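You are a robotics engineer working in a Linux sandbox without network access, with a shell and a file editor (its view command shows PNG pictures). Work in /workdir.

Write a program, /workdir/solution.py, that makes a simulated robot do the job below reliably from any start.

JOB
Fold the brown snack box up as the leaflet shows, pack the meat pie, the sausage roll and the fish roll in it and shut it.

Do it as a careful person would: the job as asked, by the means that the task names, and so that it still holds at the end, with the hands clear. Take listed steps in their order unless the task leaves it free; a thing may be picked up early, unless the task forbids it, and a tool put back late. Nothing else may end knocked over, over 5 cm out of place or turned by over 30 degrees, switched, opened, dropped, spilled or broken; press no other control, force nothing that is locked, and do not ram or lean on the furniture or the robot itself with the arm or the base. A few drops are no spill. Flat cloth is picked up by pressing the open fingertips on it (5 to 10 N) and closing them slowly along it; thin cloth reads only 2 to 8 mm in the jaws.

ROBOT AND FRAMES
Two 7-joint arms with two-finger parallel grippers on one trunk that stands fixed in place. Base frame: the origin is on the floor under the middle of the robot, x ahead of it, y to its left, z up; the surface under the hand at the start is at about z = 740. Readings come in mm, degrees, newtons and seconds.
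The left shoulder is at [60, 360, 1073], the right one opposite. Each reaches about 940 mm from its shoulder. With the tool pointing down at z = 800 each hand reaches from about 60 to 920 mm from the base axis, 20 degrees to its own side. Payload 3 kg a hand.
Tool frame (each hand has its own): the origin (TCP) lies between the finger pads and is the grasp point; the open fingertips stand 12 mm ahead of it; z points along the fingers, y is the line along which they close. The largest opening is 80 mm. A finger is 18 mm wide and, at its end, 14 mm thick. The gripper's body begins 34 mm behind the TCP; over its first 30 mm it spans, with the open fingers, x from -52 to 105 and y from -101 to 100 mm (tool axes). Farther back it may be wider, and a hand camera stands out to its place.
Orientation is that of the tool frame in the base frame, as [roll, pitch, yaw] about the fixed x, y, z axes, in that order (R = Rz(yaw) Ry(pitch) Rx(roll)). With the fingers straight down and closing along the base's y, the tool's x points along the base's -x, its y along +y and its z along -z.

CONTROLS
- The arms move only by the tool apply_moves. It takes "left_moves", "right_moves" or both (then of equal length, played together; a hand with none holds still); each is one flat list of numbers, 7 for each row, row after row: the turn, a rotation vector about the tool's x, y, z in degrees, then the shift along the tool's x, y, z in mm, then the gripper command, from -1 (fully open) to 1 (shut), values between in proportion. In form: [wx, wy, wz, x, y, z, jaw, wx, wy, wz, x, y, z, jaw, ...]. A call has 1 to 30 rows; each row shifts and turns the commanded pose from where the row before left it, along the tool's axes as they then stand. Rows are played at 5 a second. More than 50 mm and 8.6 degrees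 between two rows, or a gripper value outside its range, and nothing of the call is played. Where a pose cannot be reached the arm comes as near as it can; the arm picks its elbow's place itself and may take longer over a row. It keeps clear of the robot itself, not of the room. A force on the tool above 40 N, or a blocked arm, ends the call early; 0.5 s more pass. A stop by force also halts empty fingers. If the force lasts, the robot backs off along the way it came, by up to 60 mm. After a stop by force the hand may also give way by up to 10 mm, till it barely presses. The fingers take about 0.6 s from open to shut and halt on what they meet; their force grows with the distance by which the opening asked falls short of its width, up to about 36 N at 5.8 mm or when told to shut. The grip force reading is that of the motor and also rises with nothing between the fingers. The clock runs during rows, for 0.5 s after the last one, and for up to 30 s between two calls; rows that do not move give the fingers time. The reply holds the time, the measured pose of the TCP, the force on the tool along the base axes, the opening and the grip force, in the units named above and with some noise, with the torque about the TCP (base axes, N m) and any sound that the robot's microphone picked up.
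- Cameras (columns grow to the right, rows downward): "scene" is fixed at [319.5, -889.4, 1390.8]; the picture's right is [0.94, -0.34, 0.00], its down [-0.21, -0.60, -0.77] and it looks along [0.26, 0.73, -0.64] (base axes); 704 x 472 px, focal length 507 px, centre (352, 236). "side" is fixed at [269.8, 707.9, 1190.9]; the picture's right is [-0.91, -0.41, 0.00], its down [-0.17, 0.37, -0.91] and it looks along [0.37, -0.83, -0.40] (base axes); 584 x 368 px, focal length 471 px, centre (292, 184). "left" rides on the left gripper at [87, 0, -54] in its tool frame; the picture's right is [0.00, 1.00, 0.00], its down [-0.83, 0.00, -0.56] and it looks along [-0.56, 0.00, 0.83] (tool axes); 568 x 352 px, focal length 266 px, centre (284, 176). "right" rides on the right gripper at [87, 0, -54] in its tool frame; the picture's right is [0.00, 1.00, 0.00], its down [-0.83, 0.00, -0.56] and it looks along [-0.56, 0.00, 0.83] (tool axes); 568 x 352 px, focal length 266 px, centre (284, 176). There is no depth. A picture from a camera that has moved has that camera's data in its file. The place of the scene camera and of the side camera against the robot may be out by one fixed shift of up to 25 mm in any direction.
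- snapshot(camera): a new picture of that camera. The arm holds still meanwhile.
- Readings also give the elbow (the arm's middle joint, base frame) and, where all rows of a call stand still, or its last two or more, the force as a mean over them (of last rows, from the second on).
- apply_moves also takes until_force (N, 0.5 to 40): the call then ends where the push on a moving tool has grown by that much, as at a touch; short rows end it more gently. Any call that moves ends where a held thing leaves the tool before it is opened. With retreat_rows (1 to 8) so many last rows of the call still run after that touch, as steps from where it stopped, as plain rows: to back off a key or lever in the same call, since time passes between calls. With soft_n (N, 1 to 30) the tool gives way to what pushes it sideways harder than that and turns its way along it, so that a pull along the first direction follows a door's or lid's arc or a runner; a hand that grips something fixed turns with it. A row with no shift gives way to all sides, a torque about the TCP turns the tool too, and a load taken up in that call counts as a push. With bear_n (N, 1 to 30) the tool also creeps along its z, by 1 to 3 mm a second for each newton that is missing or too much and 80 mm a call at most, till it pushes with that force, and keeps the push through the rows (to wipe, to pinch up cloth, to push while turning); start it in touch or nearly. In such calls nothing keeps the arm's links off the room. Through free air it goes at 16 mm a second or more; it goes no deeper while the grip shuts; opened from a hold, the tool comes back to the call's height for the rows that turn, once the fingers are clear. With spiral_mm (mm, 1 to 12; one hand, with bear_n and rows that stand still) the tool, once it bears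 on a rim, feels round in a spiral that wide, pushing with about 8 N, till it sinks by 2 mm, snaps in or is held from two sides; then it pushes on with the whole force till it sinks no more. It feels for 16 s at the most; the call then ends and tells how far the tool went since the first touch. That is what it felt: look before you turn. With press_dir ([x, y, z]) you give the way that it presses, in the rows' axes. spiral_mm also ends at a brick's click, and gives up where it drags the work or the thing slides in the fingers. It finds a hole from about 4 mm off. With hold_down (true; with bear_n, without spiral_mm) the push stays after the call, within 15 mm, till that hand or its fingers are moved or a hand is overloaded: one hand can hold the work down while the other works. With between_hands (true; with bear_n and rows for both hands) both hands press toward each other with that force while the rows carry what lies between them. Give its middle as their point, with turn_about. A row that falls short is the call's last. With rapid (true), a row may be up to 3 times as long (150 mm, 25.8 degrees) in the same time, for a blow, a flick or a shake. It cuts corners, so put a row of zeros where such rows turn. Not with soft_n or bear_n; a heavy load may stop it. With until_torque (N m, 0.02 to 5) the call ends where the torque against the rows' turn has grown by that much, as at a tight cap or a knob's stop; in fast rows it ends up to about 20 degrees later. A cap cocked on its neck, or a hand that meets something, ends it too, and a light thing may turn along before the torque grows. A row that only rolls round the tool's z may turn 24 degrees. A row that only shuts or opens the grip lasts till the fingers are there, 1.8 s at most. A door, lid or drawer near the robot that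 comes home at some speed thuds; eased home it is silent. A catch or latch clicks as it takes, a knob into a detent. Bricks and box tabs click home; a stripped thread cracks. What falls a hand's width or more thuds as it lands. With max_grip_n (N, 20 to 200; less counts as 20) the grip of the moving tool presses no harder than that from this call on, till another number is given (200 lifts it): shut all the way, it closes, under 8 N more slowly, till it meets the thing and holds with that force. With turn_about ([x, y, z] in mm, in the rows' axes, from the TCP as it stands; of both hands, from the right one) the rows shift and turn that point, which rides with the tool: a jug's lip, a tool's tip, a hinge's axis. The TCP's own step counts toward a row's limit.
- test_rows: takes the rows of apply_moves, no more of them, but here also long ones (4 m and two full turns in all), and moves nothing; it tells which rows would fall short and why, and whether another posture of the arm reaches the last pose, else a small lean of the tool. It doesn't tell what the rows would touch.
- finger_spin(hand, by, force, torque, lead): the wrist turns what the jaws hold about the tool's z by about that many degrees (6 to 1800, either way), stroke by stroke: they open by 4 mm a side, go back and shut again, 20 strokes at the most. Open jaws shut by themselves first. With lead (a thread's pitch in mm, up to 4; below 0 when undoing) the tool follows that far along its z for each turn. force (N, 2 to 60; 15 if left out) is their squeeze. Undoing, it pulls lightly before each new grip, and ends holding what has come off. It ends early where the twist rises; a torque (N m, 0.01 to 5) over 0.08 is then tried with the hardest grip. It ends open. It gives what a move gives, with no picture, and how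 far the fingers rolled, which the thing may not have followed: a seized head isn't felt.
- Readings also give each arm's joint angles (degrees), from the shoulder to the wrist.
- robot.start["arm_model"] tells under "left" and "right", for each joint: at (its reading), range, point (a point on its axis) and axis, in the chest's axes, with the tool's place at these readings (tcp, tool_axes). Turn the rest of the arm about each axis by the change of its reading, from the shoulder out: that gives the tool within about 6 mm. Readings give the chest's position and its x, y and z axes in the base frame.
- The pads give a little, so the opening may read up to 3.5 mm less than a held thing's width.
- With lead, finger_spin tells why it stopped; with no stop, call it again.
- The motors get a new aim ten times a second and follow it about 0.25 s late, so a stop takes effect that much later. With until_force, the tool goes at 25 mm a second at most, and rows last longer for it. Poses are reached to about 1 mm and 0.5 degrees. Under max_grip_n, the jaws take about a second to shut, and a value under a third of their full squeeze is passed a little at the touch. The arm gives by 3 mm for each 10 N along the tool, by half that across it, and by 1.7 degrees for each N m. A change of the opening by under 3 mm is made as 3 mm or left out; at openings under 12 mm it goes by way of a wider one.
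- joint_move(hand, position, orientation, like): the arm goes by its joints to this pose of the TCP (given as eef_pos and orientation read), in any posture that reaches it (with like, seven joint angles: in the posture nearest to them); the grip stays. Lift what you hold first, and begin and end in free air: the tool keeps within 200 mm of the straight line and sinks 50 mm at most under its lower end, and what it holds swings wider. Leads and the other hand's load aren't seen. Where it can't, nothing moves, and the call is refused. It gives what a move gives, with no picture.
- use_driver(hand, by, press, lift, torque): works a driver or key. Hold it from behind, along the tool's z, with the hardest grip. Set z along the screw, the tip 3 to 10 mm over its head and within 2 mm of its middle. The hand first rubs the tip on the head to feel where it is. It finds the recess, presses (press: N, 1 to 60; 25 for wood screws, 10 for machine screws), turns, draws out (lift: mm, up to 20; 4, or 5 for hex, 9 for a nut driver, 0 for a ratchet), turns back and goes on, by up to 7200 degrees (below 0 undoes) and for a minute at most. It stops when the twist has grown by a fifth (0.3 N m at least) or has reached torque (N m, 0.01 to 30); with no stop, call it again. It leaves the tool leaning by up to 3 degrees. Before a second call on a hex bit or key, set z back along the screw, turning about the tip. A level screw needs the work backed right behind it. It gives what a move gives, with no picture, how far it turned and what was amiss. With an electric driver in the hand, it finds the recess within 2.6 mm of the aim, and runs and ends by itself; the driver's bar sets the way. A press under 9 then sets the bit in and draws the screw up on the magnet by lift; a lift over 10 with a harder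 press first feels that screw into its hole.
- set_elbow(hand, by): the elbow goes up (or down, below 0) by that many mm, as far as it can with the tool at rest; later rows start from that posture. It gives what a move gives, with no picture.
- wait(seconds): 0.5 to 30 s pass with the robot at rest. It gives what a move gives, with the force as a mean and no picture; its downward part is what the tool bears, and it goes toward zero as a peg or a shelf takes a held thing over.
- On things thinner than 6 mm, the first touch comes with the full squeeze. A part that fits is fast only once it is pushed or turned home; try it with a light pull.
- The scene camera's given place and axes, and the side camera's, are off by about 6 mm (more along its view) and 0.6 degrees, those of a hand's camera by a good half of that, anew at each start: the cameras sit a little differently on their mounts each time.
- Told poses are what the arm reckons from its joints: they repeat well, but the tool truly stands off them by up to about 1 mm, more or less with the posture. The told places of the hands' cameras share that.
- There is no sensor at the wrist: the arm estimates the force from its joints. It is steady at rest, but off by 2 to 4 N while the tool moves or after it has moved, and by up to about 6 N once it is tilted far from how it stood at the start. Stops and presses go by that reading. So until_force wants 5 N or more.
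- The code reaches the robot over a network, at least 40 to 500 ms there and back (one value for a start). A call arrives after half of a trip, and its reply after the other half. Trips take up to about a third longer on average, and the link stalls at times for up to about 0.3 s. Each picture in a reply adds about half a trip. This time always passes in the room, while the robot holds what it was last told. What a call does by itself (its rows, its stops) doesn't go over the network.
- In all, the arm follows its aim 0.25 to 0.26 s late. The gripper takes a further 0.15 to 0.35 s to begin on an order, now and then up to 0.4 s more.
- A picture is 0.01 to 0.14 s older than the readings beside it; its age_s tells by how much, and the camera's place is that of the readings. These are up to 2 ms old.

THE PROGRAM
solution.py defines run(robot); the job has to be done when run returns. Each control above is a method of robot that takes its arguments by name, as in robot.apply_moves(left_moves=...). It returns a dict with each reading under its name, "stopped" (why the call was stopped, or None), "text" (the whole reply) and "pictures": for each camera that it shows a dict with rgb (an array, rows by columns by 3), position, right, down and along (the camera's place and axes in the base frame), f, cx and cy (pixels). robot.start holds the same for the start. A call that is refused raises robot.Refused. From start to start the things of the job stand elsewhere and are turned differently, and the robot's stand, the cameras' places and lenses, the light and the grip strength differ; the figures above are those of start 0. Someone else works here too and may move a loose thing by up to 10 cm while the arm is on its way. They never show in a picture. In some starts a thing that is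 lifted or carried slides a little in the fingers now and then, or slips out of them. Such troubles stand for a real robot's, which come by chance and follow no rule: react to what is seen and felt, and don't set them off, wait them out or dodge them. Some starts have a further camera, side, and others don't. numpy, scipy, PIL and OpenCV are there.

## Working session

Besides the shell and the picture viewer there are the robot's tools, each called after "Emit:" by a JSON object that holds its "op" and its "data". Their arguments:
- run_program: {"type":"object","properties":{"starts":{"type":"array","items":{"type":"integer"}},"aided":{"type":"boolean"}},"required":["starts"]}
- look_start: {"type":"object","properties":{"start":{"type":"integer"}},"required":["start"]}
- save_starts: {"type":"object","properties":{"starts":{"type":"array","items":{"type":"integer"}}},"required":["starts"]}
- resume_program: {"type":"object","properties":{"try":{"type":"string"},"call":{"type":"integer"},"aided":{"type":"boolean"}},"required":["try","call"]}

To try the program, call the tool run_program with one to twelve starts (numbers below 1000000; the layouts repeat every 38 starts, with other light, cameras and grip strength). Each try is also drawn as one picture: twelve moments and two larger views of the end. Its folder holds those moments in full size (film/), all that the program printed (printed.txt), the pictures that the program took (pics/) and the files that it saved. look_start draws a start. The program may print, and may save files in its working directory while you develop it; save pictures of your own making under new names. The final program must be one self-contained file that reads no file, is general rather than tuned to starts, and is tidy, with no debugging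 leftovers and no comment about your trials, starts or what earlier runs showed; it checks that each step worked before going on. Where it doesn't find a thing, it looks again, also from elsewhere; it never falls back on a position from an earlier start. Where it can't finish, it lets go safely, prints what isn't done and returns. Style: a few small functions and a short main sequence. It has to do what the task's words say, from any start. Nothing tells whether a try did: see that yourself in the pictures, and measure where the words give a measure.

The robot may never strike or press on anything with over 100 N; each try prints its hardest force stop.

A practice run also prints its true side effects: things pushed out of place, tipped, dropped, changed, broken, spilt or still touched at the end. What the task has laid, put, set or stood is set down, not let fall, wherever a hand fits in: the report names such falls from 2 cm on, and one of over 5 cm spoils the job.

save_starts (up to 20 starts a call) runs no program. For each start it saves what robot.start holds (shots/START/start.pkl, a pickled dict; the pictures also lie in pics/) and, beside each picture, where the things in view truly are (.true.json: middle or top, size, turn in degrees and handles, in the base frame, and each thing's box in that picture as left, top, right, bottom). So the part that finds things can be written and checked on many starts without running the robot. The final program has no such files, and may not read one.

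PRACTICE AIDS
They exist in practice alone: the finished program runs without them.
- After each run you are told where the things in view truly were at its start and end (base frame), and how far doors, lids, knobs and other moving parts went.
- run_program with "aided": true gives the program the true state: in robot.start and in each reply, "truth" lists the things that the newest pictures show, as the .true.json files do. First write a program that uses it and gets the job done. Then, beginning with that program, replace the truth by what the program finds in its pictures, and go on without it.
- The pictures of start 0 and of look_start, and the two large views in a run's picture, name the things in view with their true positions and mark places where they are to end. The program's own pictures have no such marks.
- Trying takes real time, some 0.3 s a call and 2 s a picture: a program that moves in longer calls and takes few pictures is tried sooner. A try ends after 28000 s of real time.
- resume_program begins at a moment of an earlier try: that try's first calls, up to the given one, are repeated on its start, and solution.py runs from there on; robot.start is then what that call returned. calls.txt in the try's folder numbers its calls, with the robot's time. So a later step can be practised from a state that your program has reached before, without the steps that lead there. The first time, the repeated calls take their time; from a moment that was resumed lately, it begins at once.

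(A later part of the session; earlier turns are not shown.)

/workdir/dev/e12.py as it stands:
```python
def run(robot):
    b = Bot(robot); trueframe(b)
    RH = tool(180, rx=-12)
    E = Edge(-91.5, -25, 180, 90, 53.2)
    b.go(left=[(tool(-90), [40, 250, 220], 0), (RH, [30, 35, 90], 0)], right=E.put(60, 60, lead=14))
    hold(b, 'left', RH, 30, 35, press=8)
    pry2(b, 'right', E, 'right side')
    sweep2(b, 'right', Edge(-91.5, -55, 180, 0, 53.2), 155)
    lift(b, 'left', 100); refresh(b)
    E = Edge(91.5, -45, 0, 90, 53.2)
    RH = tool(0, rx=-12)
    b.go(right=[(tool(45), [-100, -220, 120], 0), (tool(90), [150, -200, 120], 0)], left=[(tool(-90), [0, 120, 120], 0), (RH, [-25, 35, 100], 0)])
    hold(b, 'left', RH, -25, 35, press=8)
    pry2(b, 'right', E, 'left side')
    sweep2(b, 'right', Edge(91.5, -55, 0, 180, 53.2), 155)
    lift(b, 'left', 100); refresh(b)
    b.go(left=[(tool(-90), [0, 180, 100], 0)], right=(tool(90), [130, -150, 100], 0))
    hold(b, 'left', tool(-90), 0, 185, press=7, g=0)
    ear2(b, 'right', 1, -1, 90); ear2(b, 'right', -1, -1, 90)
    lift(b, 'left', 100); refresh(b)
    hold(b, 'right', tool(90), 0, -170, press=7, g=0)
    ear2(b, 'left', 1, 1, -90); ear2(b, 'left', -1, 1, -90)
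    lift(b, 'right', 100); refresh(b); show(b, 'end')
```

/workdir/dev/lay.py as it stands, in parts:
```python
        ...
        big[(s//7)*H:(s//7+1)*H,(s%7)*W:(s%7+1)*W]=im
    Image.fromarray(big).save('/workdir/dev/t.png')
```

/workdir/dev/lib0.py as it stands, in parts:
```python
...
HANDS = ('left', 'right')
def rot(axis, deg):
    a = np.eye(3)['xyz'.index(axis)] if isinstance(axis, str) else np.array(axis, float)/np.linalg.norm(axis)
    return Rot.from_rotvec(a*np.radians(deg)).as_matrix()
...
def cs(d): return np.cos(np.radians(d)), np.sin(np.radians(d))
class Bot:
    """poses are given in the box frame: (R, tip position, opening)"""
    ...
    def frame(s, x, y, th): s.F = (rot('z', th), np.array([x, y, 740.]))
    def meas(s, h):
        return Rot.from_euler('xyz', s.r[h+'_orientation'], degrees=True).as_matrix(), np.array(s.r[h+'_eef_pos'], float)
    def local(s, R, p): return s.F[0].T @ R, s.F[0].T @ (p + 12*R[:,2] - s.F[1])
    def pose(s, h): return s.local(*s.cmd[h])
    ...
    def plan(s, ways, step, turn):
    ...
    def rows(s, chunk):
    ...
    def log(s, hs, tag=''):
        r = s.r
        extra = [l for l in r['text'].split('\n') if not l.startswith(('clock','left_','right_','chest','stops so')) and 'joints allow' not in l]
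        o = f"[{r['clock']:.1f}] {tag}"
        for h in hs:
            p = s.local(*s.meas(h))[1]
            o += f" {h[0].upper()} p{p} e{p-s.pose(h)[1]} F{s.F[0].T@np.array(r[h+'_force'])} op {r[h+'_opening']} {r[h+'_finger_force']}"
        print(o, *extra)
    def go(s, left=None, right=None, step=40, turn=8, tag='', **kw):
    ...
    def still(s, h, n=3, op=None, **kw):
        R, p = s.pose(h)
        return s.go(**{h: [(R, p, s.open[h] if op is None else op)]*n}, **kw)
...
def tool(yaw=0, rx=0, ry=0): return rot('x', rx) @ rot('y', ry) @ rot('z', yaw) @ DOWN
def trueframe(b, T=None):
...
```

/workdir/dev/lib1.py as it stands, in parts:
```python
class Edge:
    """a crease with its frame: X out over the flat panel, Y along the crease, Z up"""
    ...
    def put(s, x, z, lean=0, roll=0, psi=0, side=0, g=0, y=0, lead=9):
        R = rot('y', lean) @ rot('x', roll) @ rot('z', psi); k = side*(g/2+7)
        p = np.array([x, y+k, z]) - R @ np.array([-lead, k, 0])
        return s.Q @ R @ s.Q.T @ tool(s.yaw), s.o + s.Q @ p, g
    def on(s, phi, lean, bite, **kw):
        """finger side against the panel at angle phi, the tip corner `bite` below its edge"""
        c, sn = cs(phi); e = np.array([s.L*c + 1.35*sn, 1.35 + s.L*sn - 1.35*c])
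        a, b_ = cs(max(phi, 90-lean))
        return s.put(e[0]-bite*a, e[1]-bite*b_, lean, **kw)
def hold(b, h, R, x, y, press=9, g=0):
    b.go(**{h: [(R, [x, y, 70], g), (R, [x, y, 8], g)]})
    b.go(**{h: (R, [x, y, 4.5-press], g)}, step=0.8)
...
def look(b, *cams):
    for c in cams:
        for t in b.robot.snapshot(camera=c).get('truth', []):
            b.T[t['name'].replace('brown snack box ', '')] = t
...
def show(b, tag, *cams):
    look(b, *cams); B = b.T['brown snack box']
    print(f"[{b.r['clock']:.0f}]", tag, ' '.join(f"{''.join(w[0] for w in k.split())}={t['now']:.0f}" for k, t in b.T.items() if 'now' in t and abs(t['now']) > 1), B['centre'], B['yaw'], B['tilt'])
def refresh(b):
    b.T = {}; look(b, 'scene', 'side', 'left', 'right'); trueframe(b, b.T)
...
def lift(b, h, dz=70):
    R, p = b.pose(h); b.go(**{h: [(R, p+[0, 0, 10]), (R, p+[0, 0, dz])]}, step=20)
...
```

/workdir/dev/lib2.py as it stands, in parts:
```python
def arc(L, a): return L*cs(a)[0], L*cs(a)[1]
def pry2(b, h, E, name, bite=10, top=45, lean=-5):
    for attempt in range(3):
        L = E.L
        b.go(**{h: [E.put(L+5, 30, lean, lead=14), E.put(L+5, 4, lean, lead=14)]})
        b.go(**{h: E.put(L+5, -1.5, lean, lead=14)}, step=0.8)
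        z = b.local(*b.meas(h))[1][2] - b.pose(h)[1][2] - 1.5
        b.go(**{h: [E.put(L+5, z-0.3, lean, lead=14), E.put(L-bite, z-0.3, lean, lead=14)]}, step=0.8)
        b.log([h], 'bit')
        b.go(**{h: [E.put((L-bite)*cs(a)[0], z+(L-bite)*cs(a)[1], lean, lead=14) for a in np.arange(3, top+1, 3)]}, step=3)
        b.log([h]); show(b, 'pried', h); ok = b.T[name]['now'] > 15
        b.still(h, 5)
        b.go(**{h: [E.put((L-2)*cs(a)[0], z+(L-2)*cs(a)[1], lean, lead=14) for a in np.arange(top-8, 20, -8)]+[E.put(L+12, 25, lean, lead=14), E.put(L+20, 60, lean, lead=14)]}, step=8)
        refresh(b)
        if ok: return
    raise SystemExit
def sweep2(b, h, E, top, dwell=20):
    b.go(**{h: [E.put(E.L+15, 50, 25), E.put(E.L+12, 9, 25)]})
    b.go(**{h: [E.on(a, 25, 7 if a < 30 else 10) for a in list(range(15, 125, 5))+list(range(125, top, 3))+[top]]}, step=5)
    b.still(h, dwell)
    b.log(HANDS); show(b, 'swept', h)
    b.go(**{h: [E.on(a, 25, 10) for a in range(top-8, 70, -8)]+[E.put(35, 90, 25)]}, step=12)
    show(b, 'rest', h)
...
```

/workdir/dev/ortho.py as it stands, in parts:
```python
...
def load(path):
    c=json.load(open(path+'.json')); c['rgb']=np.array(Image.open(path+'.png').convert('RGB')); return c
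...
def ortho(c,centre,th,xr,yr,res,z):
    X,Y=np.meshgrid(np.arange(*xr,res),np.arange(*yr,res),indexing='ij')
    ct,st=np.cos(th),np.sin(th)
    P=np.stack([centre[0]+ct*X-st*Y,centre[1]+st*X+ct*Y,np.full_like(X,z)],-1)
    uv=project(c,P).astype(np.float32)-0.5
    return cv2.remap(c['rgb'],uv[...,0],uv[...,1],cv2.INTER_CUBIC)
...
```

```bash
cd /workdir; python - <<'E'
import re
s=open('dev/lib2.py').read()
i=s.index('def pry2'); j=s.index('def sweep2')
new='''def pry2(b, h, E, name, bite=9, top=36, lean=-4):
    for attempt in range(3):
        L = E.L
        b.go(**{h: [E.put(L+4, 30, lean, lead=14), E.put(L+4, 4, lean, lead=14)]})
        b.go(**{h: E.put(L+4, -1.5, lean, lead=14)}, step=0.8)
        z = b.local(*b.meas(h))[1][2] - b.pose(h)[1][2] - 1.5
        b.go(**{h: [E.put(L+4, z-0.3, lean, lead=14), E.put(L-bite, z-0.3, lean, lead=14)]}, step=0.8)
        b.log(HANDS, 'bit')
        b.go(**{h: [E.put(L*cs(a)[0]-bite+a/12, z+L*cs(a)[1], lean, lead=14) for a in np.arange(2, top+1, 2)]}, step=3)
        b.log(HANDS); show(b, 'pried', h); ok = b.T[name]['now'] > 15
        b.still(h, 5)
        b.go(**{h: [E.put(L+3, 22, lean, lead=14), E.put(L+20, 60, lean, lead=14)]}, step=8)
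        refresh(b)
        if ok: return
    raise SystemExit
'''
open('dev/lib2.py','w').write(s[:i]+new+s[j:])
E
cat dev/lib0.py dev/lib1.py dev/lib2.py dev/e12.py > solution.py
```

```text
(no output)
```

Emit:
{"op": "run_program", "data": {"starts": [18], "aided": true}}

```text
start 18: the program ran to its end; ended at 66 s after 38 calls; force stops 1, the hardest at 40 N; side effects: snack box is still touched; picture: runs/025_start18/film.png
truly, at the start (base frame, mm): brown snack box middle [546.0, -108.0, 741.0], turned 180.0 degrees; meat pie middle [449.0, 214.0, 753.0], turned 61.0 degrees; brown snack box inside top [546.0, -110.0, 743.0], turned 180.0 degrees; sausage roll middle [597.0, 192.0, 753.0], turned 77.0 degrees; fish roll middle [654.0, 291.0, 752.0], turned 3.0 degrees; brown snack box right side middle [428.0, -107.0, 741.0], turned to 0.0 degrees (shut 90.0, open 0.0); brown snack box front wall middle [547.0, 15.0, 741.0], turned to -0.0 degrees (shut 90.0, open 0.0); brown snack box right front ear middle [429.0, 15.0, 741.0], turned to -0.0 degrees (shut 90.0, open 0.0); brown snack box back wall middle [545.0, -231.0, 741.0], turned to -0.0 degrees (shut 90.0, open 0.0); brown snack box inner wall middle [547.0, 75.0, 741.0], turned to -0.0 degrees (shut 90.0, open 0.0); brown snack box wall top middle [547.0, 45.0, 741.0], turned to -0.0 degrees (shut 90.0, open 0.0); brown snack box left side middle [664.0, -109.0, 741.0], turned to 0.0 degrees (shut 90.0, open 0.0); brown snack box right back ear middle [427.0, -230.0, 741.0], turned to 0.0 degrees (shut 90.0, open 0.0); brown snack box left front ear middle [665.0, 14.0, 741.0], turned to -0.0 degrees (shut 90.0, open 0.0); brown snack box left back ear middle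 [663.0, -231.0, 741.0], turned to 0.0 degrees (shut 90.0, open 0.0); brown snack box lid middle [544.0, -349.0, 741.0], turned to 0.0 degrees (shut 90.0, open 0.0)
truly, at the end (base frame, mm): brown snack box middle [559.0, -108.0, 741.0], turned -177.0 degrees; brown snack box inside top [559.0, -109.0, 743.0], turned -177.0 degrees; sausage roll middle [597.0, 192.0, 753.0], turned 77.0 degrees; brown snack box right side middle [442.0, -113.0, 750.0], turned to 17.6 degrees (shut 90.0, open 0.0); brown snack box right back ear middle [448.0, -236.0, 750.0], turned to 0.0 degrees (shut 90.0, open 0.0); brown snack box front wall middle [553.0, 16.0, 742.0], turned to 0.0 degrees (shut 90.0, open 0.0); brown snack box left side middle [677.0, -102.0, 742.0], turned to 0.1 degrees (shut 90.0, open 0.0); brown snack box wall top middle [551.0, 45.0, 742.0], turned to -0.0 degrees (shut 90.0, open 0.0); brown snack box left front ear middle [670.0, 21.0, 742.0], turned to 0.0 degrees (shut 90.0, open 0.0); brown snack box inner wall middle [550.0, 75.0, 742.0], turned to -0.0 degrees (shut 90.0, open 0.0); brown snack box back wall middle [565.0, -231.0, 742.0], turned to 0.0 degrees (shut 90.0, open 0.0); brown snack box right front ear middle [436.0, 9.0, 750.0], turned to 0.0 degrees (shut 90.0, open 0.0); brown snack box left back ear middle [683.0, -224.0, 742.0], turned to 0.0 degrees (shut 90.0, open 0.0); brown snack box right lid wing middle [463.0, -357.0, 742.0], turned to 0.0 degrees (shut 90.0, open 0.0); brown snack box lid middle [571.0, -348.0, 742.0], turned to -0.0 degrees (shut 90.0, open 0.0); brown snack box left lid wing middle [679.0, -347.0, 742.0], turned to 0.0 degrees (shut 90.0, open 0.0)
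truly, parts that move: brown snack box right side turns from 90 (shut) to 0 (open) degrees: 0 at the start, 0 to 40.2 on the way, 17.6 at the end; brown snack box front wall turns from 90 (shut) to 0 (open) degrees: -0 at the start, -0 to -0 on the way, 0 at the end; brown snack box right front ear turns from 90 (shut) to 0 (open) degrees: -0 at the start, -0 to -0 on the way, 0 at the end; brown snack box back wall turns from 90 (shut) to 0 (open) degrees: -0 at the start, -0 to -0 on the way, 0 at the end; brown snack box inner wall turns from 90 (shut) to 0 (open) degrees: -0 at the start, -0 to -0 on the way, -0 at the end; brown snack box wall top turns from 90 (shut) to 0 (open) degrees: -0 at the start, -0 to -0 on the way, -0 at the end; brown snack box left side turns from 90 (shut) to 0 (open) degrees: 0 at the start, 0 to 0.1 on the way, 0.1 at the end; brown snack box right back ear turns from 90 (shut) to 0 (open) degrees: 0 at the start, 0 to 0.1 on the way, 0 at the end
frame [ 546.2 -107.6] -0.5
[17.9] bit L p[33.5 35.5  4.5] e[3.5 0.5 8. ] F[ 3.  2. 14.] op 0.0 20.4 R p[-152.2  -26.2    1.6] e[-2.5 -1.2  0.5] F[-8.2 -2.8  2.7] op 0.0 20.5
[22.2]  L p[33.6 35.4  4.5] e[3.6 0.4 8. ] F[ 3.3  1.5 13.9] op 0.0 20.1 R p[-141.5  -25.1   32.9] e[ 1.  -0.1  0.2] F[ 0.6 -0.8 -0.9] op 0.0 20.3
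[22] pried  [552.0, -108.0, 741.0] -180.0 0
frame [ 551.4 -108.1] 0.4
[34.9] bit L p[29.8 36.   4.8] e[4.4 0.9 8.3] F[ 7.2  1.6 12.6] op 0.0 20.4 R p[-153.4  -26.7    1.4] e[-3.7 -1.7  0.3] F[-15.2  -3.1   5.3] op 0.0 20.0
[39.1]  L p[29.4 35.9  4.7] e[4.1 0.8 8.2] F[ 5.9  1.9 13.1] op 0.0 20.3 R p[-140.3  -25.5   32.9] e[ 2.2 -0.5  0.2] F[ 0.6  0.1 -0.9] op 0.0 20.9
[39] pried rs=6 [556.0, -108.0, 741.0] -178.0 0
frame [ 555.8 -107.8] 1.8
[51.7] bit L p[26.5 35.7  4.8] e[4.8 1.4 8.3] F[ 7.9  1.6 12.2] op 0.0 20.3 R p[-153.3  -27.     1.6] e[-3.7 -2.   0.5] F[-17.5  -3.8   7.2] op 0.0 20.6
[56.0]  L p[26.7 35.9  4.7] e[4.9 1.6 8.2] F[ 7.3  2.2 12.8] op 0.0 20.8 R p[-141.3  -25.9   30.9] e[ 1.2 -0.9 -1.8] F[-3.2 -1.6 -3.2] op 0.0 20.3
[56] pried rs=40 [560.0, -107.0, 741.0] -177.0 0
frame [ 559.2 -107.3] 2.8
[65.7]  R p[-151.3  -55.8    4.6] e[0. 0. 0.] F[ 0.9 -0.8 -1.9] op 9.9 1.6 stopped in row 4 (right hand): the force on the tool passed its limit at 40 N (the readings are from after the stop); the commanded pose is now the measured one
```

```bash
cd /workdir; cat > dev/edge.py <<'E'
import sys; sys.path.insert(0,'/workdir/dev')
from ortho import *
ims=[]
for s in map(int,sys.argv[1:]):
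    row=[]
    for cam in ('scene','left','right'):
        c=load(f'shots/{s}/pics/000_{cam}')
        im=ortho(c,(0,0),0,(200,1000),(-700,600),2.5,740).copy()
        for x in range(200,1000,100): r=int((x-200)/2.5); cv2.line(im,(0,r),(im.shape[1],r),(255,255,255),1); cv2.putText(im,str(x),(2,r+12),0,0.4,(255,255,0))
        row.append(im)
    ims.append(np.hstack(row))
Image.fromarray(np.vstack(ims)).save('dev/t.png')
E
python dev/edge.py 18 0 5
```

```text
(no output)
```

View /workdir/dev/t.png

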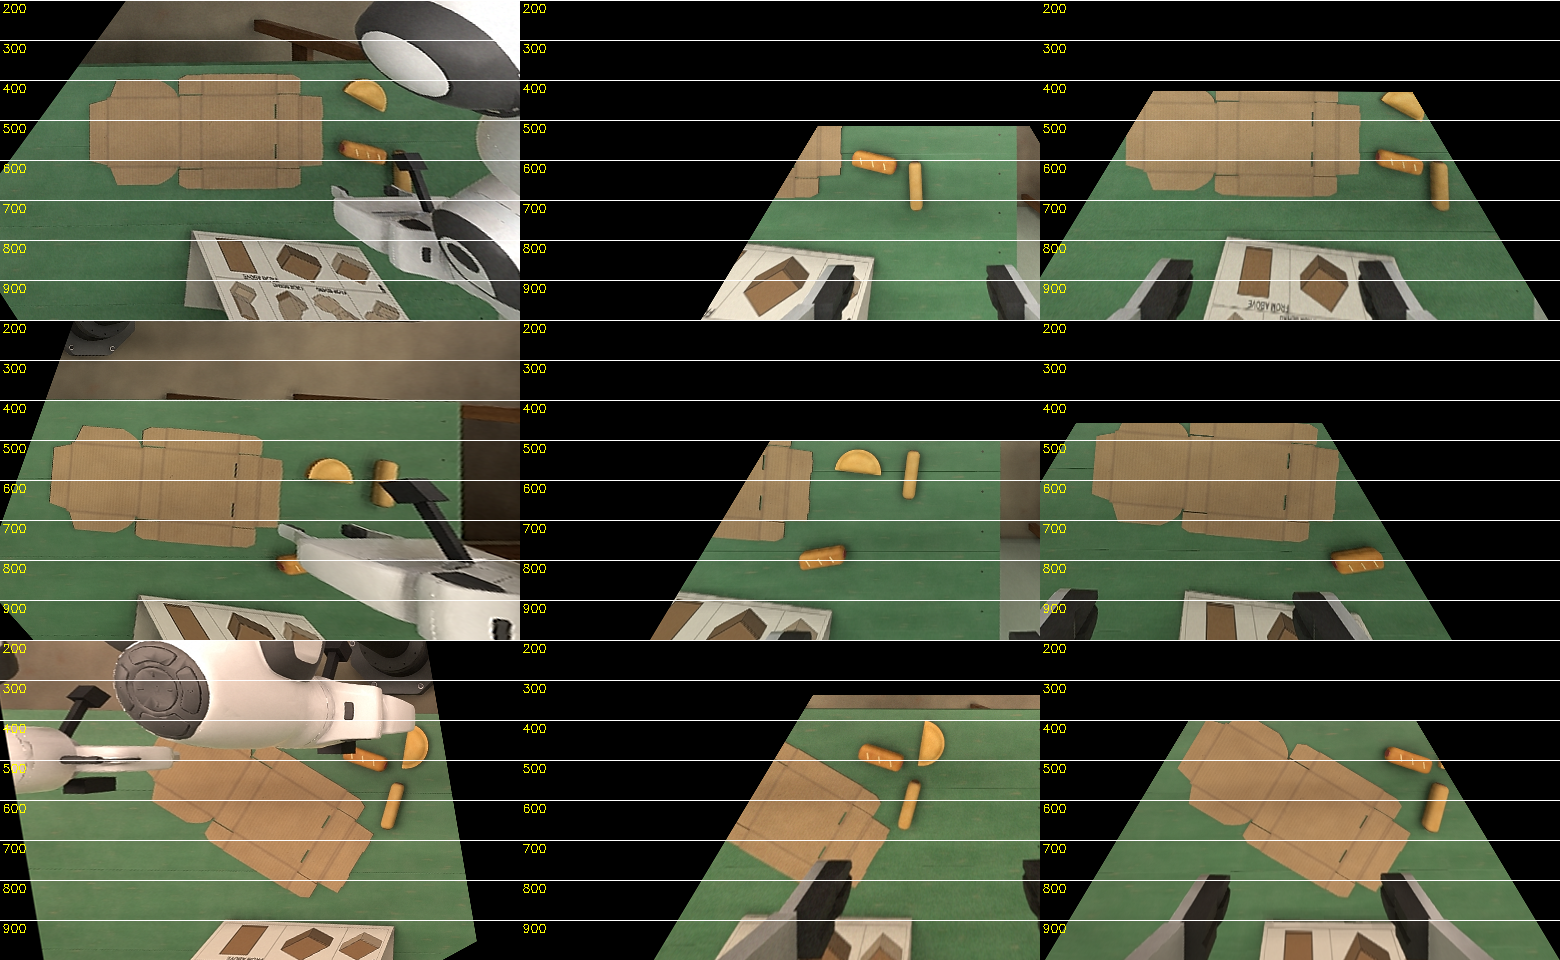

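```bash
cd /workdir; cat > dev/lib2.py <<'E'
def about(w, o, axis, deg, share=1.0):
    R, p, g = w; o = np.array(o, float)
    return rot(axis, deg*share) @ R, o + rot(axis, deg) @ (np.array(p, float)-o), g
def drag(b, h, x, y, th, at=(0, -40), press=3):
    R = tool(0)
    b.go(**{h: [(R, [*at, 60], 80), (R, [*at, 8], 80)]})
    b.go(**{h: (R, [*at, 3.5-press], 80)}, step=0.8); b.log([h], 'pressed')
    b.frame(x, y, th)
    b.go(**{h: (R, [*at, 3.5-press], 80)}, step=5, turn=2); b.log([h], 'dragged')
    lift(b, h)
def sweep2(b, h, E, start, top, dwell=20, floor=10):
    def P(a, bite=10):
        R, p, g = E.on(a, 25, bite); p[2] = max(p[2], floor-3.8); return R, p, g
    R, p, g = P(start); out = E.Q @ [22, 0, 0]
    b.go(**{h: [(R, p+out+[0, 0, 50], 0), (R, p+out, 0)]})
    b.go(**{h: [P(a) for a in list(range(start, 125, 5))+list(range(125, top, 3))+[top]]}, step=5)
    b.still(h, dwell)
    b.log(HANDS); show(b, 'swept', h)
    b.go(**{h: [E.on(a, 25, 10) for a in range(top-8, 70, -8)]+[E.put(35, 90, 25)]}, step=12)
    show(b, 'rest', h)
def tip(b, h, R, x, y, o, axis, deg, share=1.0, z=32):
    b.go(**{h: [(R, [x, y, 85], 36), (R, [x, y, z], 36)]})
    b.go(**{h: [(R, [x, y, z], 0)]*5})
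    w = (R, [x, y, z], 0); n = int(abs(deg)//3)
    way = [about(w, o, axis, deg*k/n, share) for k in range(n+1)]
    b.go(**{h: way+[way[-1]]*15}); b.log(HANDS); show(b, 'tipped', 'scene', h)
    b.go(**{h: way[::-1]+[(R, [x, y, z], 36)]*4+[(R, [x, y, 90], 36)]})
def ear2(b, h, sx, sy, yaw, top=140, dwell=15):
    def P(a, r=40, z=14, off=11):
        c, s_ = cs(a); d = np.array([-sx*s_, sy*c]); n = np.array([sx*c, sy*s_])
        p = np.array([91.5*sx, 93.2*sy]) + r*d + off*n
        return (tool(yaw), [p[0], p[1], z], 0)
    b.go(**{h: [P(0, z=80, off=45), P(0, off=45)]})
    b.go(**{h: [P(a) for a in list(range(-16, top, 8))+[top]]}, step=8)
    b.still(h, dwell); b.log([h]); show(b, 'ear', h)
    b.go(**{h: [P(a) for a in range(top-12, 65, -12)]+[P(65, z=80)]}, step=20)
    show(b, 'rest', h)
E
cat > dev/e12.py <<'E'
def run(robot):
    b = Bot(robot); trueframe(b)
    drag(b, 'right', 495, -90, 0); refresh(b)
    RH = tool(180, rx=-12)
    b.go(left=[(tool(-90), [40, 250, 220], 0), (RH, [30, 35, 90], 0)], right=(tool(0, ry=-25), [-170, -55, 100], 0))
    hold(b, 'left', RH, 30, 35, press=7)
    sweep2(b, 'right', Edge(-91.5, -55, 180, 0, 53.2), 0, 155, floor=-99)
    lift(b, 'left', 100); refresh(b)
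    RP = tool(180, ry=15)
    b.go(right=[(tool(90), [0, -220, 120], 0), (RP, [112, -75, 90], 0)], left=[(tool(-90), [0, 120, 120], 0), (tool(-90), [-91.5, 70, 100], 36)])
    hold(b, 'right', RP, 112, -75, press=4)
    tip(b, 'left', tool(-90), -91.5, 70, (91.5, 0, 1.35), 'y', 34, 0.7)
    lift(b, 'right'); refresh(b); show(b, 'creased')
    RH = tool(0, rx=-12)
    b.go(left=[(RH, [-25, 35, 100], 0)], right=(tool(180, ry=25), [170, -55, 70], 0))
    hold(b, 'left', RH, -25, 35, press=7)
    sweep2(b, 'right', Edge(91.5, -55, 0, 180, 53.2), 15, 155)
    lift(b, 'left', 100); refresh(b)
    b.go(left=[(tool(-90), [0, 180, 100], 0)], right=(tool(90), [130, -150, 100], 0))
    hold(b, 'left', tool(-90), 0, 185, press=7, g=0)
    ear2(b, 'right', 1, -1, 90); ear2(b, 'right', -1, -1, 90)
    lift(b, 'left', 100); refresh(b)
    hold(b, 'right', tool(90), 0, -170, press=7, g=0)
    ear2(b, 'left', 1, 1, -90); ear2(b, 'left', -1, 1, -90)
    lift(b, 'right', 100); refresh(b); show(b, 'end')
E
cat dev/lib0.py dev/lib1.py dev/lib2.py dev/e12.py > solution.py
```

```text
(no output)
```

Emit:
{"op": "run_program", "data": {"starts": [18], "aided": true}}

```text
start 18: the program ran to its end; ended at 62 s after 29 calls; force stops 0; side effects: snack box right side is still touched; snack box left side is still touched; picture: runs/026_start18/film.png
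truly, at the start (base frame, mm): brown snack box middle [546.0, -108.0, 741.0], turned 180.0 degrees; meat pie middle [449.0, 214.0, 753.0], turned 61.0 degrees; brown snack box inside top [546.0, -110.0, 743.0], turned 180.0 degrees; sausage roll middle [597.0, 192.0, 753.0], turned 77.0 degrees; fish roll middle [654.0, 291.0, 752.0], turned 3.0 degrees; brown snack box right side middle [428.0, -107.0, 741.0], turned to 0.0 degrees (shut 90.0, open 0.0); brown snack box front wall middle [547.0, 15.0, 741.0], turned to -0.0 degrees (shut 90.0, open 0.0); brown snack box right front ear middle [429.0, 15.0, 741.0], turned to -0.0 degrees (shut 90.0, open 0.0); brown snack box back wall middle [545.0, -231.0, 741.0], turned to -0.0 degrees (shut 90.0, open 0.0); brown snack box inner wall middle [547.0, 75.0, 741.0], turned to -0.0 degrees (shut 90.0, open 0.0); brown snack box wall top middle [547.0, 45.0, 741.0], turned to -0.0 degrees (shut 90.0, open 0.0); brown snack box left side middle [664.0, -109.0, 741.0], turned to 0.0 degrees (shut 90.0, open 0.0); brown snack box right back ear middle [427.0, -230.0, 741.0], turned to 0.0 degrees (shut 90.0, open 0.0); brown snack box left front ear middle [665.0, 14.0, 741.0], turned to -0.0 degrees (shut 90.0, open 0.0); brown snack box left back ear middle [663.0, -231.0, 741.0], turned to 0.0 degrees (shut 90.0, open 0.0); brown snack box lid middle [544.0, -349.0, 741.0], turned to 0.0 degrees (shut 90.0, open 0.0)
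truly, at the end (base frame, mm): brown snack box middle [532.0, -100.0, 773.0], turned -179.0 degrees; meat pie middle [449.0, 214.0, 753.0], turned 61.0 degrees; brown snack box inside top [532.0, -101.0, 774.0], turned -179.0 degrees; sausage roll middle [597.0, 192.0, 753.0], turned 77.0 degrees; fish roll middle [654.0, 291.0, 752.0], turned 3.0 degrees; brown snack box left back ear middle [648.0, -220.0, 743.0], turned to 0.5 degrees (shut 90.0, open 0.0); brown snack box right front ear middle [444.0, 20.0, 829.0], turned to -11.5 degrees (shut 90.0, open 0.0); brown snack box right side middle [452.0, -101.0, 827.0], turned to 87.0 degrees (shut 90.0, open 0.0); brown snack box left side middle [645.0, -97.0, 743.0], turned to 15.3 degrees (shut 90.0, open 0.0); brown snack box front wall middle [529.0, 24.0, 773.0], turned to 0.0 degrees (shut 90.0, open 0.0); brown snack box back wall middle [535.0, -223.0, 775.0], turned to 4.4 degrees (shut 90.0, open 0.0); brown snack box wall top middle [529.0, 53.0, 773.0], turned to -0.0 degrees (shut 90.0, open 0.0); brown snack box inner wall middle [528.0, 83.0, 773.0], turned to -0.0 degrees (shut 90.0, open 0.0); brown snack box left lid wing middle [644.0, -341.0, 752.0], turned to 1.4 degrees (shut 90.0, open 0.0); brown snack box right back ear middle [449.0, -224.0, 828.0], turned to -11.4 degrees (shut 90.0, open 0.0); brown snack box left front ear middle [643.0, 25.0, 743.0], turned to 0.0 degrees (shut 90.0, open 0.0)
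truly, parts that move: brown snack box right side turns from 90 (shut) to 0 (open) degrees: 0 at the start, 0 to 146.2 on the way, 87 at the end; brown snack box front wall turns from 90 (shut) to 0 (open) degrees: -0 at the start, -0 to 0.1 on the way, 0 at the end; brown snack box right front ear turns from 90 (shut) to 0 (open) degrees: -0 at the start, -27.4 to -0 on the way, -11.5 at the end; brown snack box back wall turns from 90 (shut) to 0 (open) degrees: -0 at the start, -0 to 4.4 on the way, 4.4 at the end; brown snack box inner wall turns from 90 (shut) to 0 (open) degrees: -0 at the start, -0 to -0 on the way, -0 at the end; brown snack box wall top turns from 90 (shut) to 0 (open) degrees: -0 at the start, -0 to -0 on the way, -0 at the end; brown snack box left side turns from 90 (shut) to 0 (open) degrees: 0 at the start, 0 to 15.3 on the way, 15.3 at the end; brown snack box right back ear turns from 90 (shut) to 0 (open) degrees: 0 at the start, -27.4 to 0 on the way, -11.4 at the end
frame [ 546.2 -107.6] -0.5
[5.0] pressed R p[ -0.2 -39.5   3.4] e[-0.2  0.5  2.9] F[-2.2 -1.3  8. ] op 80.1 0.1
[7.9] dragged R p[  1.5 -39.7   3.7] e[1.5 0.3 3.2] F[ 3.8 -1.2  6.8] op 79.9 0.1
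frame [520.8 -99.6] 0.1
[37.8]  L p[34.1 35.1  4.7] e[4.1 0.1 7.2] F[ 4.   0.5 11.9] op 0.0 18.4 R p[-61.6 -54.6  20.6] e[-0.6  0.4  3.6] F[-4.4 -0.9  8.6] op 0.0 20.6
[38] swept rs=146 rbe=-27 rfe=-27 [526.0, -101.0, 741.0] -179.0 0
[42] rest rs=84 rbe=-12 rfe=-12 [526.0, -101.0, 741.0] -179.0 0
frame [ 524.4 -100.4] 1.5
[61.5]  L p[-71.2  73.   90.7] e[0. 0. 0.] F[-4.7  4.4 -2.7] op 2.7 26.2 left hand out of reach, approached as far as the arm can: row 8 (row 8: the arm would meet the other arm; short by 6.0 mm and 1.0 degrees)
```

```bash
cd /workdir; cat >> dev/lib2.py <<'E'
def ok(b, left=None, right=None):
    import re
    ways = {h: ([w] if isinstance(w, tuple) else w) for h, w in (('left', left), ('right', right)) if w is not None}
    t = b.robot.test_rows(**b.rows(b.plan(ways, 1e4, 1e4)))['text']
    m = re.findall(r'(other arm|itself|joint|reach)[^;]*?; short by ([\d.]+)', t)
    return 'ok' if 'short' not in t else (m[:2] or t[:200])
E
cat > dev/e13.py <<'E'
def where(b):
    b.T = {}; look(b, 'scene'); B = b.T['brown snack box']; return np.array(B['centre'][:2]+[B['yaw'] % 360-180])
def run(robot):
    b = Bot(robot); trueframe(b); h = 'right'; b.strict = False
    sg = 1
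    for R, g, press, step in ((tool(0), 80, 1.5, 5), (tool(0), 80, 3, 2), (tool(0), 80, 3, 15), (tool(0), 80, 6, 5), (tool(0, ry=-20), 80, 3-3.1, 5), (tool(0), 0, 3, 5), (tool(0, rx=15), 0, 3-3.6, 5)):
        p0 = where(b); b.frame(*p0)
        b.go(**{h: [(R, [0, -76, 30], g), (R, [0, -76, 11], g)]})
        b.go(**{h: (R, [0, -76, 3.5-press], g)}, step=0.8); F = b.r[h+'_force']
        b.go(**{h: (R, [sg*50, -76, 3.5-press], g)}, step=step); F2 = b.r[h+'_force']
        lift(b, h, 30); print(g, press, step, F, F2, where(b)-p0); sg = -sg
    p0 = where(b); b.frame(*p0); R = tool(180)
    b.go(right=[(tool(90), [100, -76, 60], 80), (R, [165, -76, 30], 80), (R, [165, -76, 5], 80)])
    b.go(right=(R, [165, -76, -1], 80), step=0.8); b.log([h])
    b.go(right=(R, [165, -76, 1], 80), step=0.8); b.log([h])
    b.go(right=(R, [153.7-60, -76, 1], 80), step=8); b.log([h])
    lift(b, h, 60); print('push', where(b)-p0)
    b.frame(505, -100, 0)
    for yaw, ry, rx, y in ((180, 15, 0, -75), (180, 28, 0, -75), (150, 20, 0, -75), (150, 20, 10, -75), (180, 20, 15, -75)):
        for share in (0.5, 0.75, 1):
            w = about((tool(-90), [-91.5, 75, 35], 0), (91.5, 0, 1.35), 'y', 32, share)
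            print(yaw, ry, rx, share, ok(b, left=[(tool(-90), [-91.5, 75, 100], 0), w], right=(tool(yaw, rx, ry), [112, y, 0], 0)))
E
cat dev/lib0.py dev/lib1.py dev/lib2.py dev/e13.py > solution.py
```

```text
(no output)
```

Emit:
{"op": "run_program", "data": {"starts": [18], "aided": true}}

```text
start 18: the program ran to its end; ended at 76 s after 64 calls; force stops 3, the hardest at 40 N; side effects: none; picture: runs/027_start18/film.png
truly, at the start (base frame, mm): brown snack box middle [546.0, -108.0, 741.0], turned 180.0 degrees; meat pie middle [449.0, 214.0, 753.0], turned 61.0 degrees; brown snack box inside top [546.0, -110.0, 743.0], turned 180.0 degrees; sausage roll middle [597.0, 192.0, 753.0], turned 77.0 degrees; fish roll middle [654.0, 291.0, 752.0], turned 3.0 degrees; brown snack box right side middle [428.0, -107.0, 741.0], turned to 0.0 degrees (shut 90.0, open 0.0); brown snack box front wall middle [547.0, 15.0, 741.0], turned to -0.0 degrees (shut 90.0, open 0.0); brown snack box right front ear middle [429.0, 15.0, 741.0], turned to -0.0 degrees (shut 90.0, open 0.0); brown snack box back wall middle [545.0, -231.0, 741.0], turned to -0.0 degrees (shut 90.0, open 0.0); brown snack box inner wall middle [547.0, 75.0, 741.0], turned to -0.0 degrees (shut 90.0, open 0.0); brown snack box wall top middle [547.0, 45.0, 741.0], turned to -0.0 degrees (shut 90.0, open 0.0); brown snack box left side middle [664.0, -109.0, 741.0], turned to 0.0 degrees (shut 90.0, open 0.0); brown snack box right back ear middle [427.0, -230.0, 741.0], turned to 0.0 degrees (shut 90.0, open 0.0); brown snack box left front ear middle [665.0, 14.0, 741.0], turned to -0.0 degrees (shut 90.0, open 0.0); brown snack box left back ear middle [663.0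, -231.0, 741.0], turned to 0.0 degrees (shut 90.0, open 0.0); brown snack box lid middle [544.0, -349.0, 741.0], turned to 0.0 degrees (shut 90.0, open 0.0)
truly, at the end (base frame, mm): brown snack box middle [460.0, -108.0, 742.0], turned -178.0 degrees; meat pie middle [449.0, 214.0, 753.0], turned 61.0 degrees; brown snack box inside top [460.0, -110.0, 743.0], turned -178.0 degrees; sausage roll middle [597.0, 192.0, 753.0], turned 77.0 degrees; fish roll middle [654.0, 291.0, 752.0], turned 3.0 degrees; brown snack box left back ear middle [583.0, -225.0, 742.0], turned to 0.0 degrees (shut 90.0, open 0.0); brown snack box left side middle [578.0, -103.0, 742.0], turned to -0.0 degrees (shut 90.0, open 0.0); brown snack box back wall middle [465.0, -231.0, 742.0], turned to -0.0 degrees (shut 90.0, open 0.0); brown snack box left lid wing middle [578.0, -348.0, 742.0], turned to 0.2 degrees (shut 90.0, open 0.0); brown snack box left front ear middle [572.0, 19.0, 742.0], turned to 0.0 degrees (shut 90.0, open 0.0); brown snack box lid middle [470.0, -349.0, 742.0], turned to 0.0 degrees (shut 90.0, open 0.0); brown snack box front wall middle [454.0, 15.0, 742.0], turned to -0.0 degrees (shut 90.0, open 0.0); brown snack box right back ear middle [347.0, -236.0, 742.0], turned to 0.2 degrees (shut 90.0, open 0.0); brown snack box wall top middle [453.0, 45.0, 742.0], turned to 0.0 degrees (shut 90.0, open 0.0); brown snack box right side middle [342.0, -113.0, 742.0], turned to 0.2 degrees (shut 90.0, open 0.0); brown snack box inner wall middle [452.0, 74.0, 742.0], turned to 0.0 degrees (shut 90.0, open 0.0)
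truly, parts that move: brown snack box right side turns from 90 (shut) to 0 (open) degrees: 0 at the start, 0 to 0.2 on the way, 0.2 at the end; brown snack box front wall turns from 90 (shut) to 0 (open) degrees: -0 at the start, -0 to -0 on the way, -0 at the end; brown snack box right front ear turns from 90 (shut) to 0 (open) degrees: -0 at the start, -0 to -0 on the way, -0 at the end; brown snack box back wall turns from 90 (shut) to 0 (open) degrees: -0 at the start, -0 to -0 on the way, -0 at the end; brown snack box inner wall turns from 90 (shut) to 0 (open) degrees: -0 at the start, -0 to -0 on the way, 0 at the end; brown snack box wall top turns from 90 (shut) to 0 (open) degrees: -0 at the start, -0 to -0 on the way, 0 at the end; brown snack box left side turns from 90 (shut) to 0 (open) degrees: 0 at the start, 0 to 0.2 on the way, -0 at the end; brown snack box right back ear turns from 90 (shut) to 0 (open) degrees: 0 at the start, 0 to 0.2 on the way, 0.2 at the end
frame [ 546.2 -107.6] -0.5
[8.3]  R p[ 43.6 -76.4   3.8] e[0. 0. 0.] F[ 0.2 -0.9  0.5] op 80.1 0.0 stopped in row 10 (right hand): the force on the tool passed its limit at 40 N (the readings are from after the stop); the commanded pose is now the measured one
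80 1.5 5 [-1.3, -0.3, 5.3] [0.2, -0.9, 0.5] [20.  1.  0.]
80 3 2 [-2.7, -2.0, 10.1] [4.7, -0.7, 7.1] [-33.   0.   0.]
[26.6]  R p[  4.4 -74.8   3.6] e[0. 0. 0.] F[-0.1 -0.6  1.2] op 80.1 0.0 stopped in row 2 (right hand): the force on the tool passed its limit at 40 N (the readings are from after the stop); the commanded pose is now the measured one
80 3 15 [-4.3, -2.8, 13.8] [-0.1, -0.6, 1.2] [ 4.  1. -1.]
80 6 5 [-3.9, -3.8, 14.5] [7.3, -1.5, 12.5] [-37.   2.   1.]
[43.0]  R p[ 17.1 -75.9   6.7] e[0. 0. 0.] F[-0.9 -0.4  1. ] op 79.7 0.1 stopped in row 6 (right hand): the force on the tool passed its limit at 40 N (the readings are from after the stop); the commanded pose is now the measured one
80 -0.10000000000000009 5 [0.8, -2.5, 7.0] [-0.9, -0.4, 1.0] [15.  1.  0.]
0 3 5 [-2.4, -2.5, 10.3] [4.2, -0.4, 8.5] [-40.   0.  -1.]
0 -0.6000000000000001 5 [0.8, -0.9, 6.8] [-4.1, 0.1, 8.1] [45. -1.  2.]
[68.8]  R p[165.6 -74.9   0.8] e[0.6 1.1 1.8] F[-1.4 -0.3  4.1] op 79.6 0.0
[70.1]  R p[165.3 -75.4   0.8] e[ 0.3  0.6 -0.2] F[-0.  -0.2  0.3] op 79.6 0.0
[72.5]  R p[ 93.8 -75.2   0.8] e[ 0.1  0.8 -0.2] F[ 0.9 -0.8 -0.5] op 79.6 0.0
push [-60.  -4.   1.]
180 15 0 0.5 ok
180 15 0 0.75 ok
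180 15 0 1 ok
180 28 0 0.5 ok
180 28 0 0.75 ok
180 28 0 1 ok
150 20 0 0.5 ok
150 20 0 0.75 ok
150 20 0 1 ok
150 20 10 0.5 ok
150 20 10 0.75 ok
150 20 10 1 ok
180 20 15 0.5 ok
180 20 15 0.75 ok
180 20 15 1 ok
```

```bash
cd /workdir; cat >> dev/lib2.py <<'E'
def push(b, h, x, y, th):
    R = tool(0)
    b.go(right=[(R, [165, -76, 60], 80), (R, [165, -76, 5], 80)])
    b.go(right=(R, [165, -76, -1], 80), step=0.8)
    z = b.local(*b.meas(h))[1][2]+0.3
    b.go(right=[(R, [165, -76, z], 80), (R, [153.7, -76, z], 80)], step=6)
    b.frame(x, y, th)
    b.go(right=[(R, [153.7, -76, z], 80), (R, [160, -76, z+5], 80)], step=10)
    lift(b, h, 60)
E
cat > dev/e12.py <<'E'
def run(robot):
    b = Bot(robot); trueframe(b)
    push(b, 'right', 495, -108, 0); refresh(b)
    RH = tool(180, rx=-12)
    b.go(left=[(tool(-90), [40, 250, 220], 0), (RH, [30, 35, 90], 0)], right=(tool(0, ry=-25), [-170, -55, 100], 0))
    hold(b, 'left', RH, 30, 35, press=8)
    sweep2(b, 'right', Edge(-91.5, -35, 180, 0, 53.2), 0, 158, floor=-99)
    lift(b, 'left', 100); refresh(b)
    RP = tool(170, ry=26)
    b.go(right=[(tool(90), [0, -220, 120], 0), (RP, [108, -75, 90], 0)], left=[(tool(-90), [0, 120, 120], 0), (tool(-90), [-91.5, 70, 100], 36)])
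    hold(b, 'right', RP, 108, -75, press=0)
    tip(b, 'left', tool(-90), -94.5, 70, (91.5, 0, 1.35), 'y', 33, 0.5, z=38)
    lift(b, 'right'); refresh(b); show(b, 'creased')
    RH = tool(0, rx=-12)
    b.go(left=[(RH, [-25, 35, 100], 0)], right=(tool(180, ry=25), [170, -35, 70], 0))
    hold(b, 'left', RH, -25, 35, press=8)
    sweep2(b, 'right', Edge(91.5, -35, 0, 180, 53.2), 15, 158)
    lift(b, 'left', 100); refresh(b)
    b.go(left=[(tool(-90), [0, 180, 100], 0)], right=(tool(90), [130, -150, 100], 0))
    hold(b, 'left', tool(-90), 0, 185, press=7, g=80)
    ear2(b, 'right', 1, -1, 90); ear2(b, 'right', -1, -1, 90)
    lift(b, 'left', 100); refresh(b)
    hold(b, 'right', tool(90), 0, -170, press=7, g=80)
    ear2(b, 'left', 1, 1, -90); ear2(b, 'left', -1, 1, -90)
    lift(b, 'right', 100); refresh(b); show(b, 'end')
E
cat dev/lib0.py dev/lib1.py dev/lib2.py dev/e12.py > solution.py
```

```text
(no output)
```

Emit:
{"op": "run_program", "data": {"starts": [18], "aided": true}}

```text
start 18: the program ran to its end; ended at 60 s after 30 calls; force stops 0; side effects: snack box right side is still touched; snack box left side is still touched; picture: runs/028_start18/film.png
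truly, at the start (base frame, mm): brown snack box middle [546.0, -108.0, 741.0], turned 180.0 degrees; meat pie middle [449.0, 214.0, 753.0], turned 61.0 degrees; brown snack box inside top [546.0, -110.0, 743.0], turned 180.0 degrees; sausage roll middle [597.0, 192.0, 753.0], turned 77.0 degrees; fish roll middle [654.0, 291.0, 752.0], turned 3.0 degrees; brown snack box right side middle [428.0, -107.0, 741.0], turned to 0.0 degrees (shut 90.0, open 0.0); brown snack box front wall middle [547.0, 15.0, 741.0], turned to -0.0 degrees (shut 90.0, open 0.0); brown snack box right front ear middle [429.0, 15.0, 741.0], turned to -0.0 degrees (shut 90.0, open 0.0); brown snack box back wall middle [545.0, -231.0, 741.0], turned to -0.0 degrees (shut 90.0, open 0.0); brown snack box inner wall middle [547.0, 75.0, 741.0], turned to -0.0 degrees (shut 90.0, open 0.0); brown snack box wall top middle [547.0, 45.0, 741.0], turned to -0.0 degrees (shut 90.0, open 0.0); brown snack box left side middle [664.0, -109.0, 741.0], turned to 0.0 degrees (shut 90.0, open 0.0); brown snack box right back ear middle [427.0, -230.0, 741.0], turned to 0.0 degrees (shut 90.0, open 0.0); brown snack box left front ear middle [665.0, 14.0, 741.0], turned to -0.0 degrees (shut 90.0, open 0.0); brown snack box left back ear middle [663.0, -231.0, 741.0], turned to 0.0 degrees (shut 90.0, open 0.0); brown snack box lid middle [544.0, -349.0, 741.0], turned to 0.0 degrees (shut 90.0, open 0.0)
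truly, at the end (base frame, mm): brown snack box middle [501.0, -110.0, 762.0], turned -178.0 degrees; meat pie middle [449.0, 214.0, 753.0], turned 61.0 degrees; brown snack box inside top [501.0, -111.0, 763.0], turned -178.0 degrees; sausage roll middle [597.0, 192.0, 753.0], turned 77.0 degrees; fish roll middle [654.0, 291.0, 752.0], turned 3.0 degrees; brown snack box left back ear middle [621.0, -228.0, 742.0], turned to 0.6 degrees (shut 90.0, open 0.0); brown snack box right front ear middle [401.0, 8.0, 810.0], turned to -19.1 degrees (shut 90.0, open 0.0); brown snack box right side middle [415.0, -113.0, 808.0], turned to 84.6 degrees (shut 90.0, open 0.0); brown snack box left side middle [617.0, -106.0, 742.0], turned to 12.3 degrees (shut 90.0, open 0.0); brown snack box front wall middle [497.0, 13.0, 762.0], turned to 0.0 degrees (shut 90.0, open 0.0); brown snack box back wall middle [506.0, -233.0, 763.0], turned to 3.9 degrees (shut 90.0, open 0.0); brown snack box wall top middle [496.0, 43.0, 762.0], turned to -0.0 degrees (shut 90.0, open 0.0); brown snack box inner wall middle [495.0, 73.0, 762.0], turned to -0.0 degrees (shut 90.0, open 0.0); brown snack box left lid wing middle [617.0, -350.0, 749.0], turned to 1.2 degrees (shut 90.0, open 0.0); brown snack box right back ear middle [410.0, -234.0, 809.0], turned to -19.0 degrees (shut 90.0, open 0.0); brown snack box lid middle [512.0, -350.0, 772.0], turned to 0.9 degrees (shut 90.0, open 0.0)
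truly, parts that move: brown snack box right side turns from 90 (shut) to 0 (open) degrees: 0 at the start, 0 to 150.2 on the way, 84.6 at the end; brown snack box front wall turns from 90 (shut) to 0 (open) degrees: -0 at the start, -0 to 0.1 on the way, 0 at the end; brown snack box right front ear turns from 90 (shut) to 0 (open) degrees: -0 at the start, -41.7 to -0 on the way, -19.1 at the end; brown snack box back wall turns from 90 (shut) to 0 (open) degrees: -0 at the start, -0 to 3.9 on the way, 3.9 at the end; brown snack box inner wall turns from 90 (shut) to 0 (open) degrees: -0 at the start, -0 to -0 on the way, -0 at the end; brown snack box wall top turns from 90 (shut) to 0 (open) degrees: -0 at the start, -0 to -0 on the way, -0 at the end; brown snack box left side turns from 90 (shut) to 0 (open) degrees: 0 at the start, -0.1 to 12.3 on the way, 12.3 at the end; brown snack box right back ear turns from 90 (shut) to 0 (open) degrees: 0 at the start, -41.6 to 0 on the way, -19 at the end
frame [ 546.2 -107.6] -0.5
frame [ 495.2 -110.8] 1.2
[38.2]  L p[33.  34.9  4.5] e[ 3.  -0.1  8. ] F[ 2.7  0.4 13.7] op 0.0 20.8 R p[-61.  -35.5  19.5] e[-0.9 -0.5  4.5] F[-3.3 -1.2  8.6] op 0.0 20.7
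[38] swept rbe=-42 rs=150 rfe=-42 [499.0, -111.0, 741.0] -178.0 0
[42] rest rbe=-19 rs=86 rfe=-19 [499.0, -111.0, 741.0] -178.0 0
frame [ 497.6 -110.8] 2.0
[60.1]  L p[-81.5  72.5  79.1] e[0. 0. 0.] F[-1.7  2.2 -3.2] op 2.4 25.3 left hand out of reach, approached as far as the arm can: row 6 (row 6: the arm would meet the other arm; short by 6.0 mm and 1.0 degrees)
```

```bash
cd /workdir; ls runs/028_start18 runs/028_start18/film; tail -5 runs/028_start18/calls.txt | cut -c1-300
```

```text
runs/028_start18:
calls.txt
film
film.png
pics
printed.txt
solution.py

runs/028_start18/film:
00_0s.png
01_5s.png
02_10s.png
03_17s.png
04_22s.png
05_31s.png
06_38s.png
07_44s.png
08_44s.png
09_52s.png
10_58s.png
11_60s.png
26 53.2 s apply_moves
27 54.8 s apply_moves
28 56.3 s apply_moves
29 58.3 s apply_moves
30 60.1 s apply_moves
```

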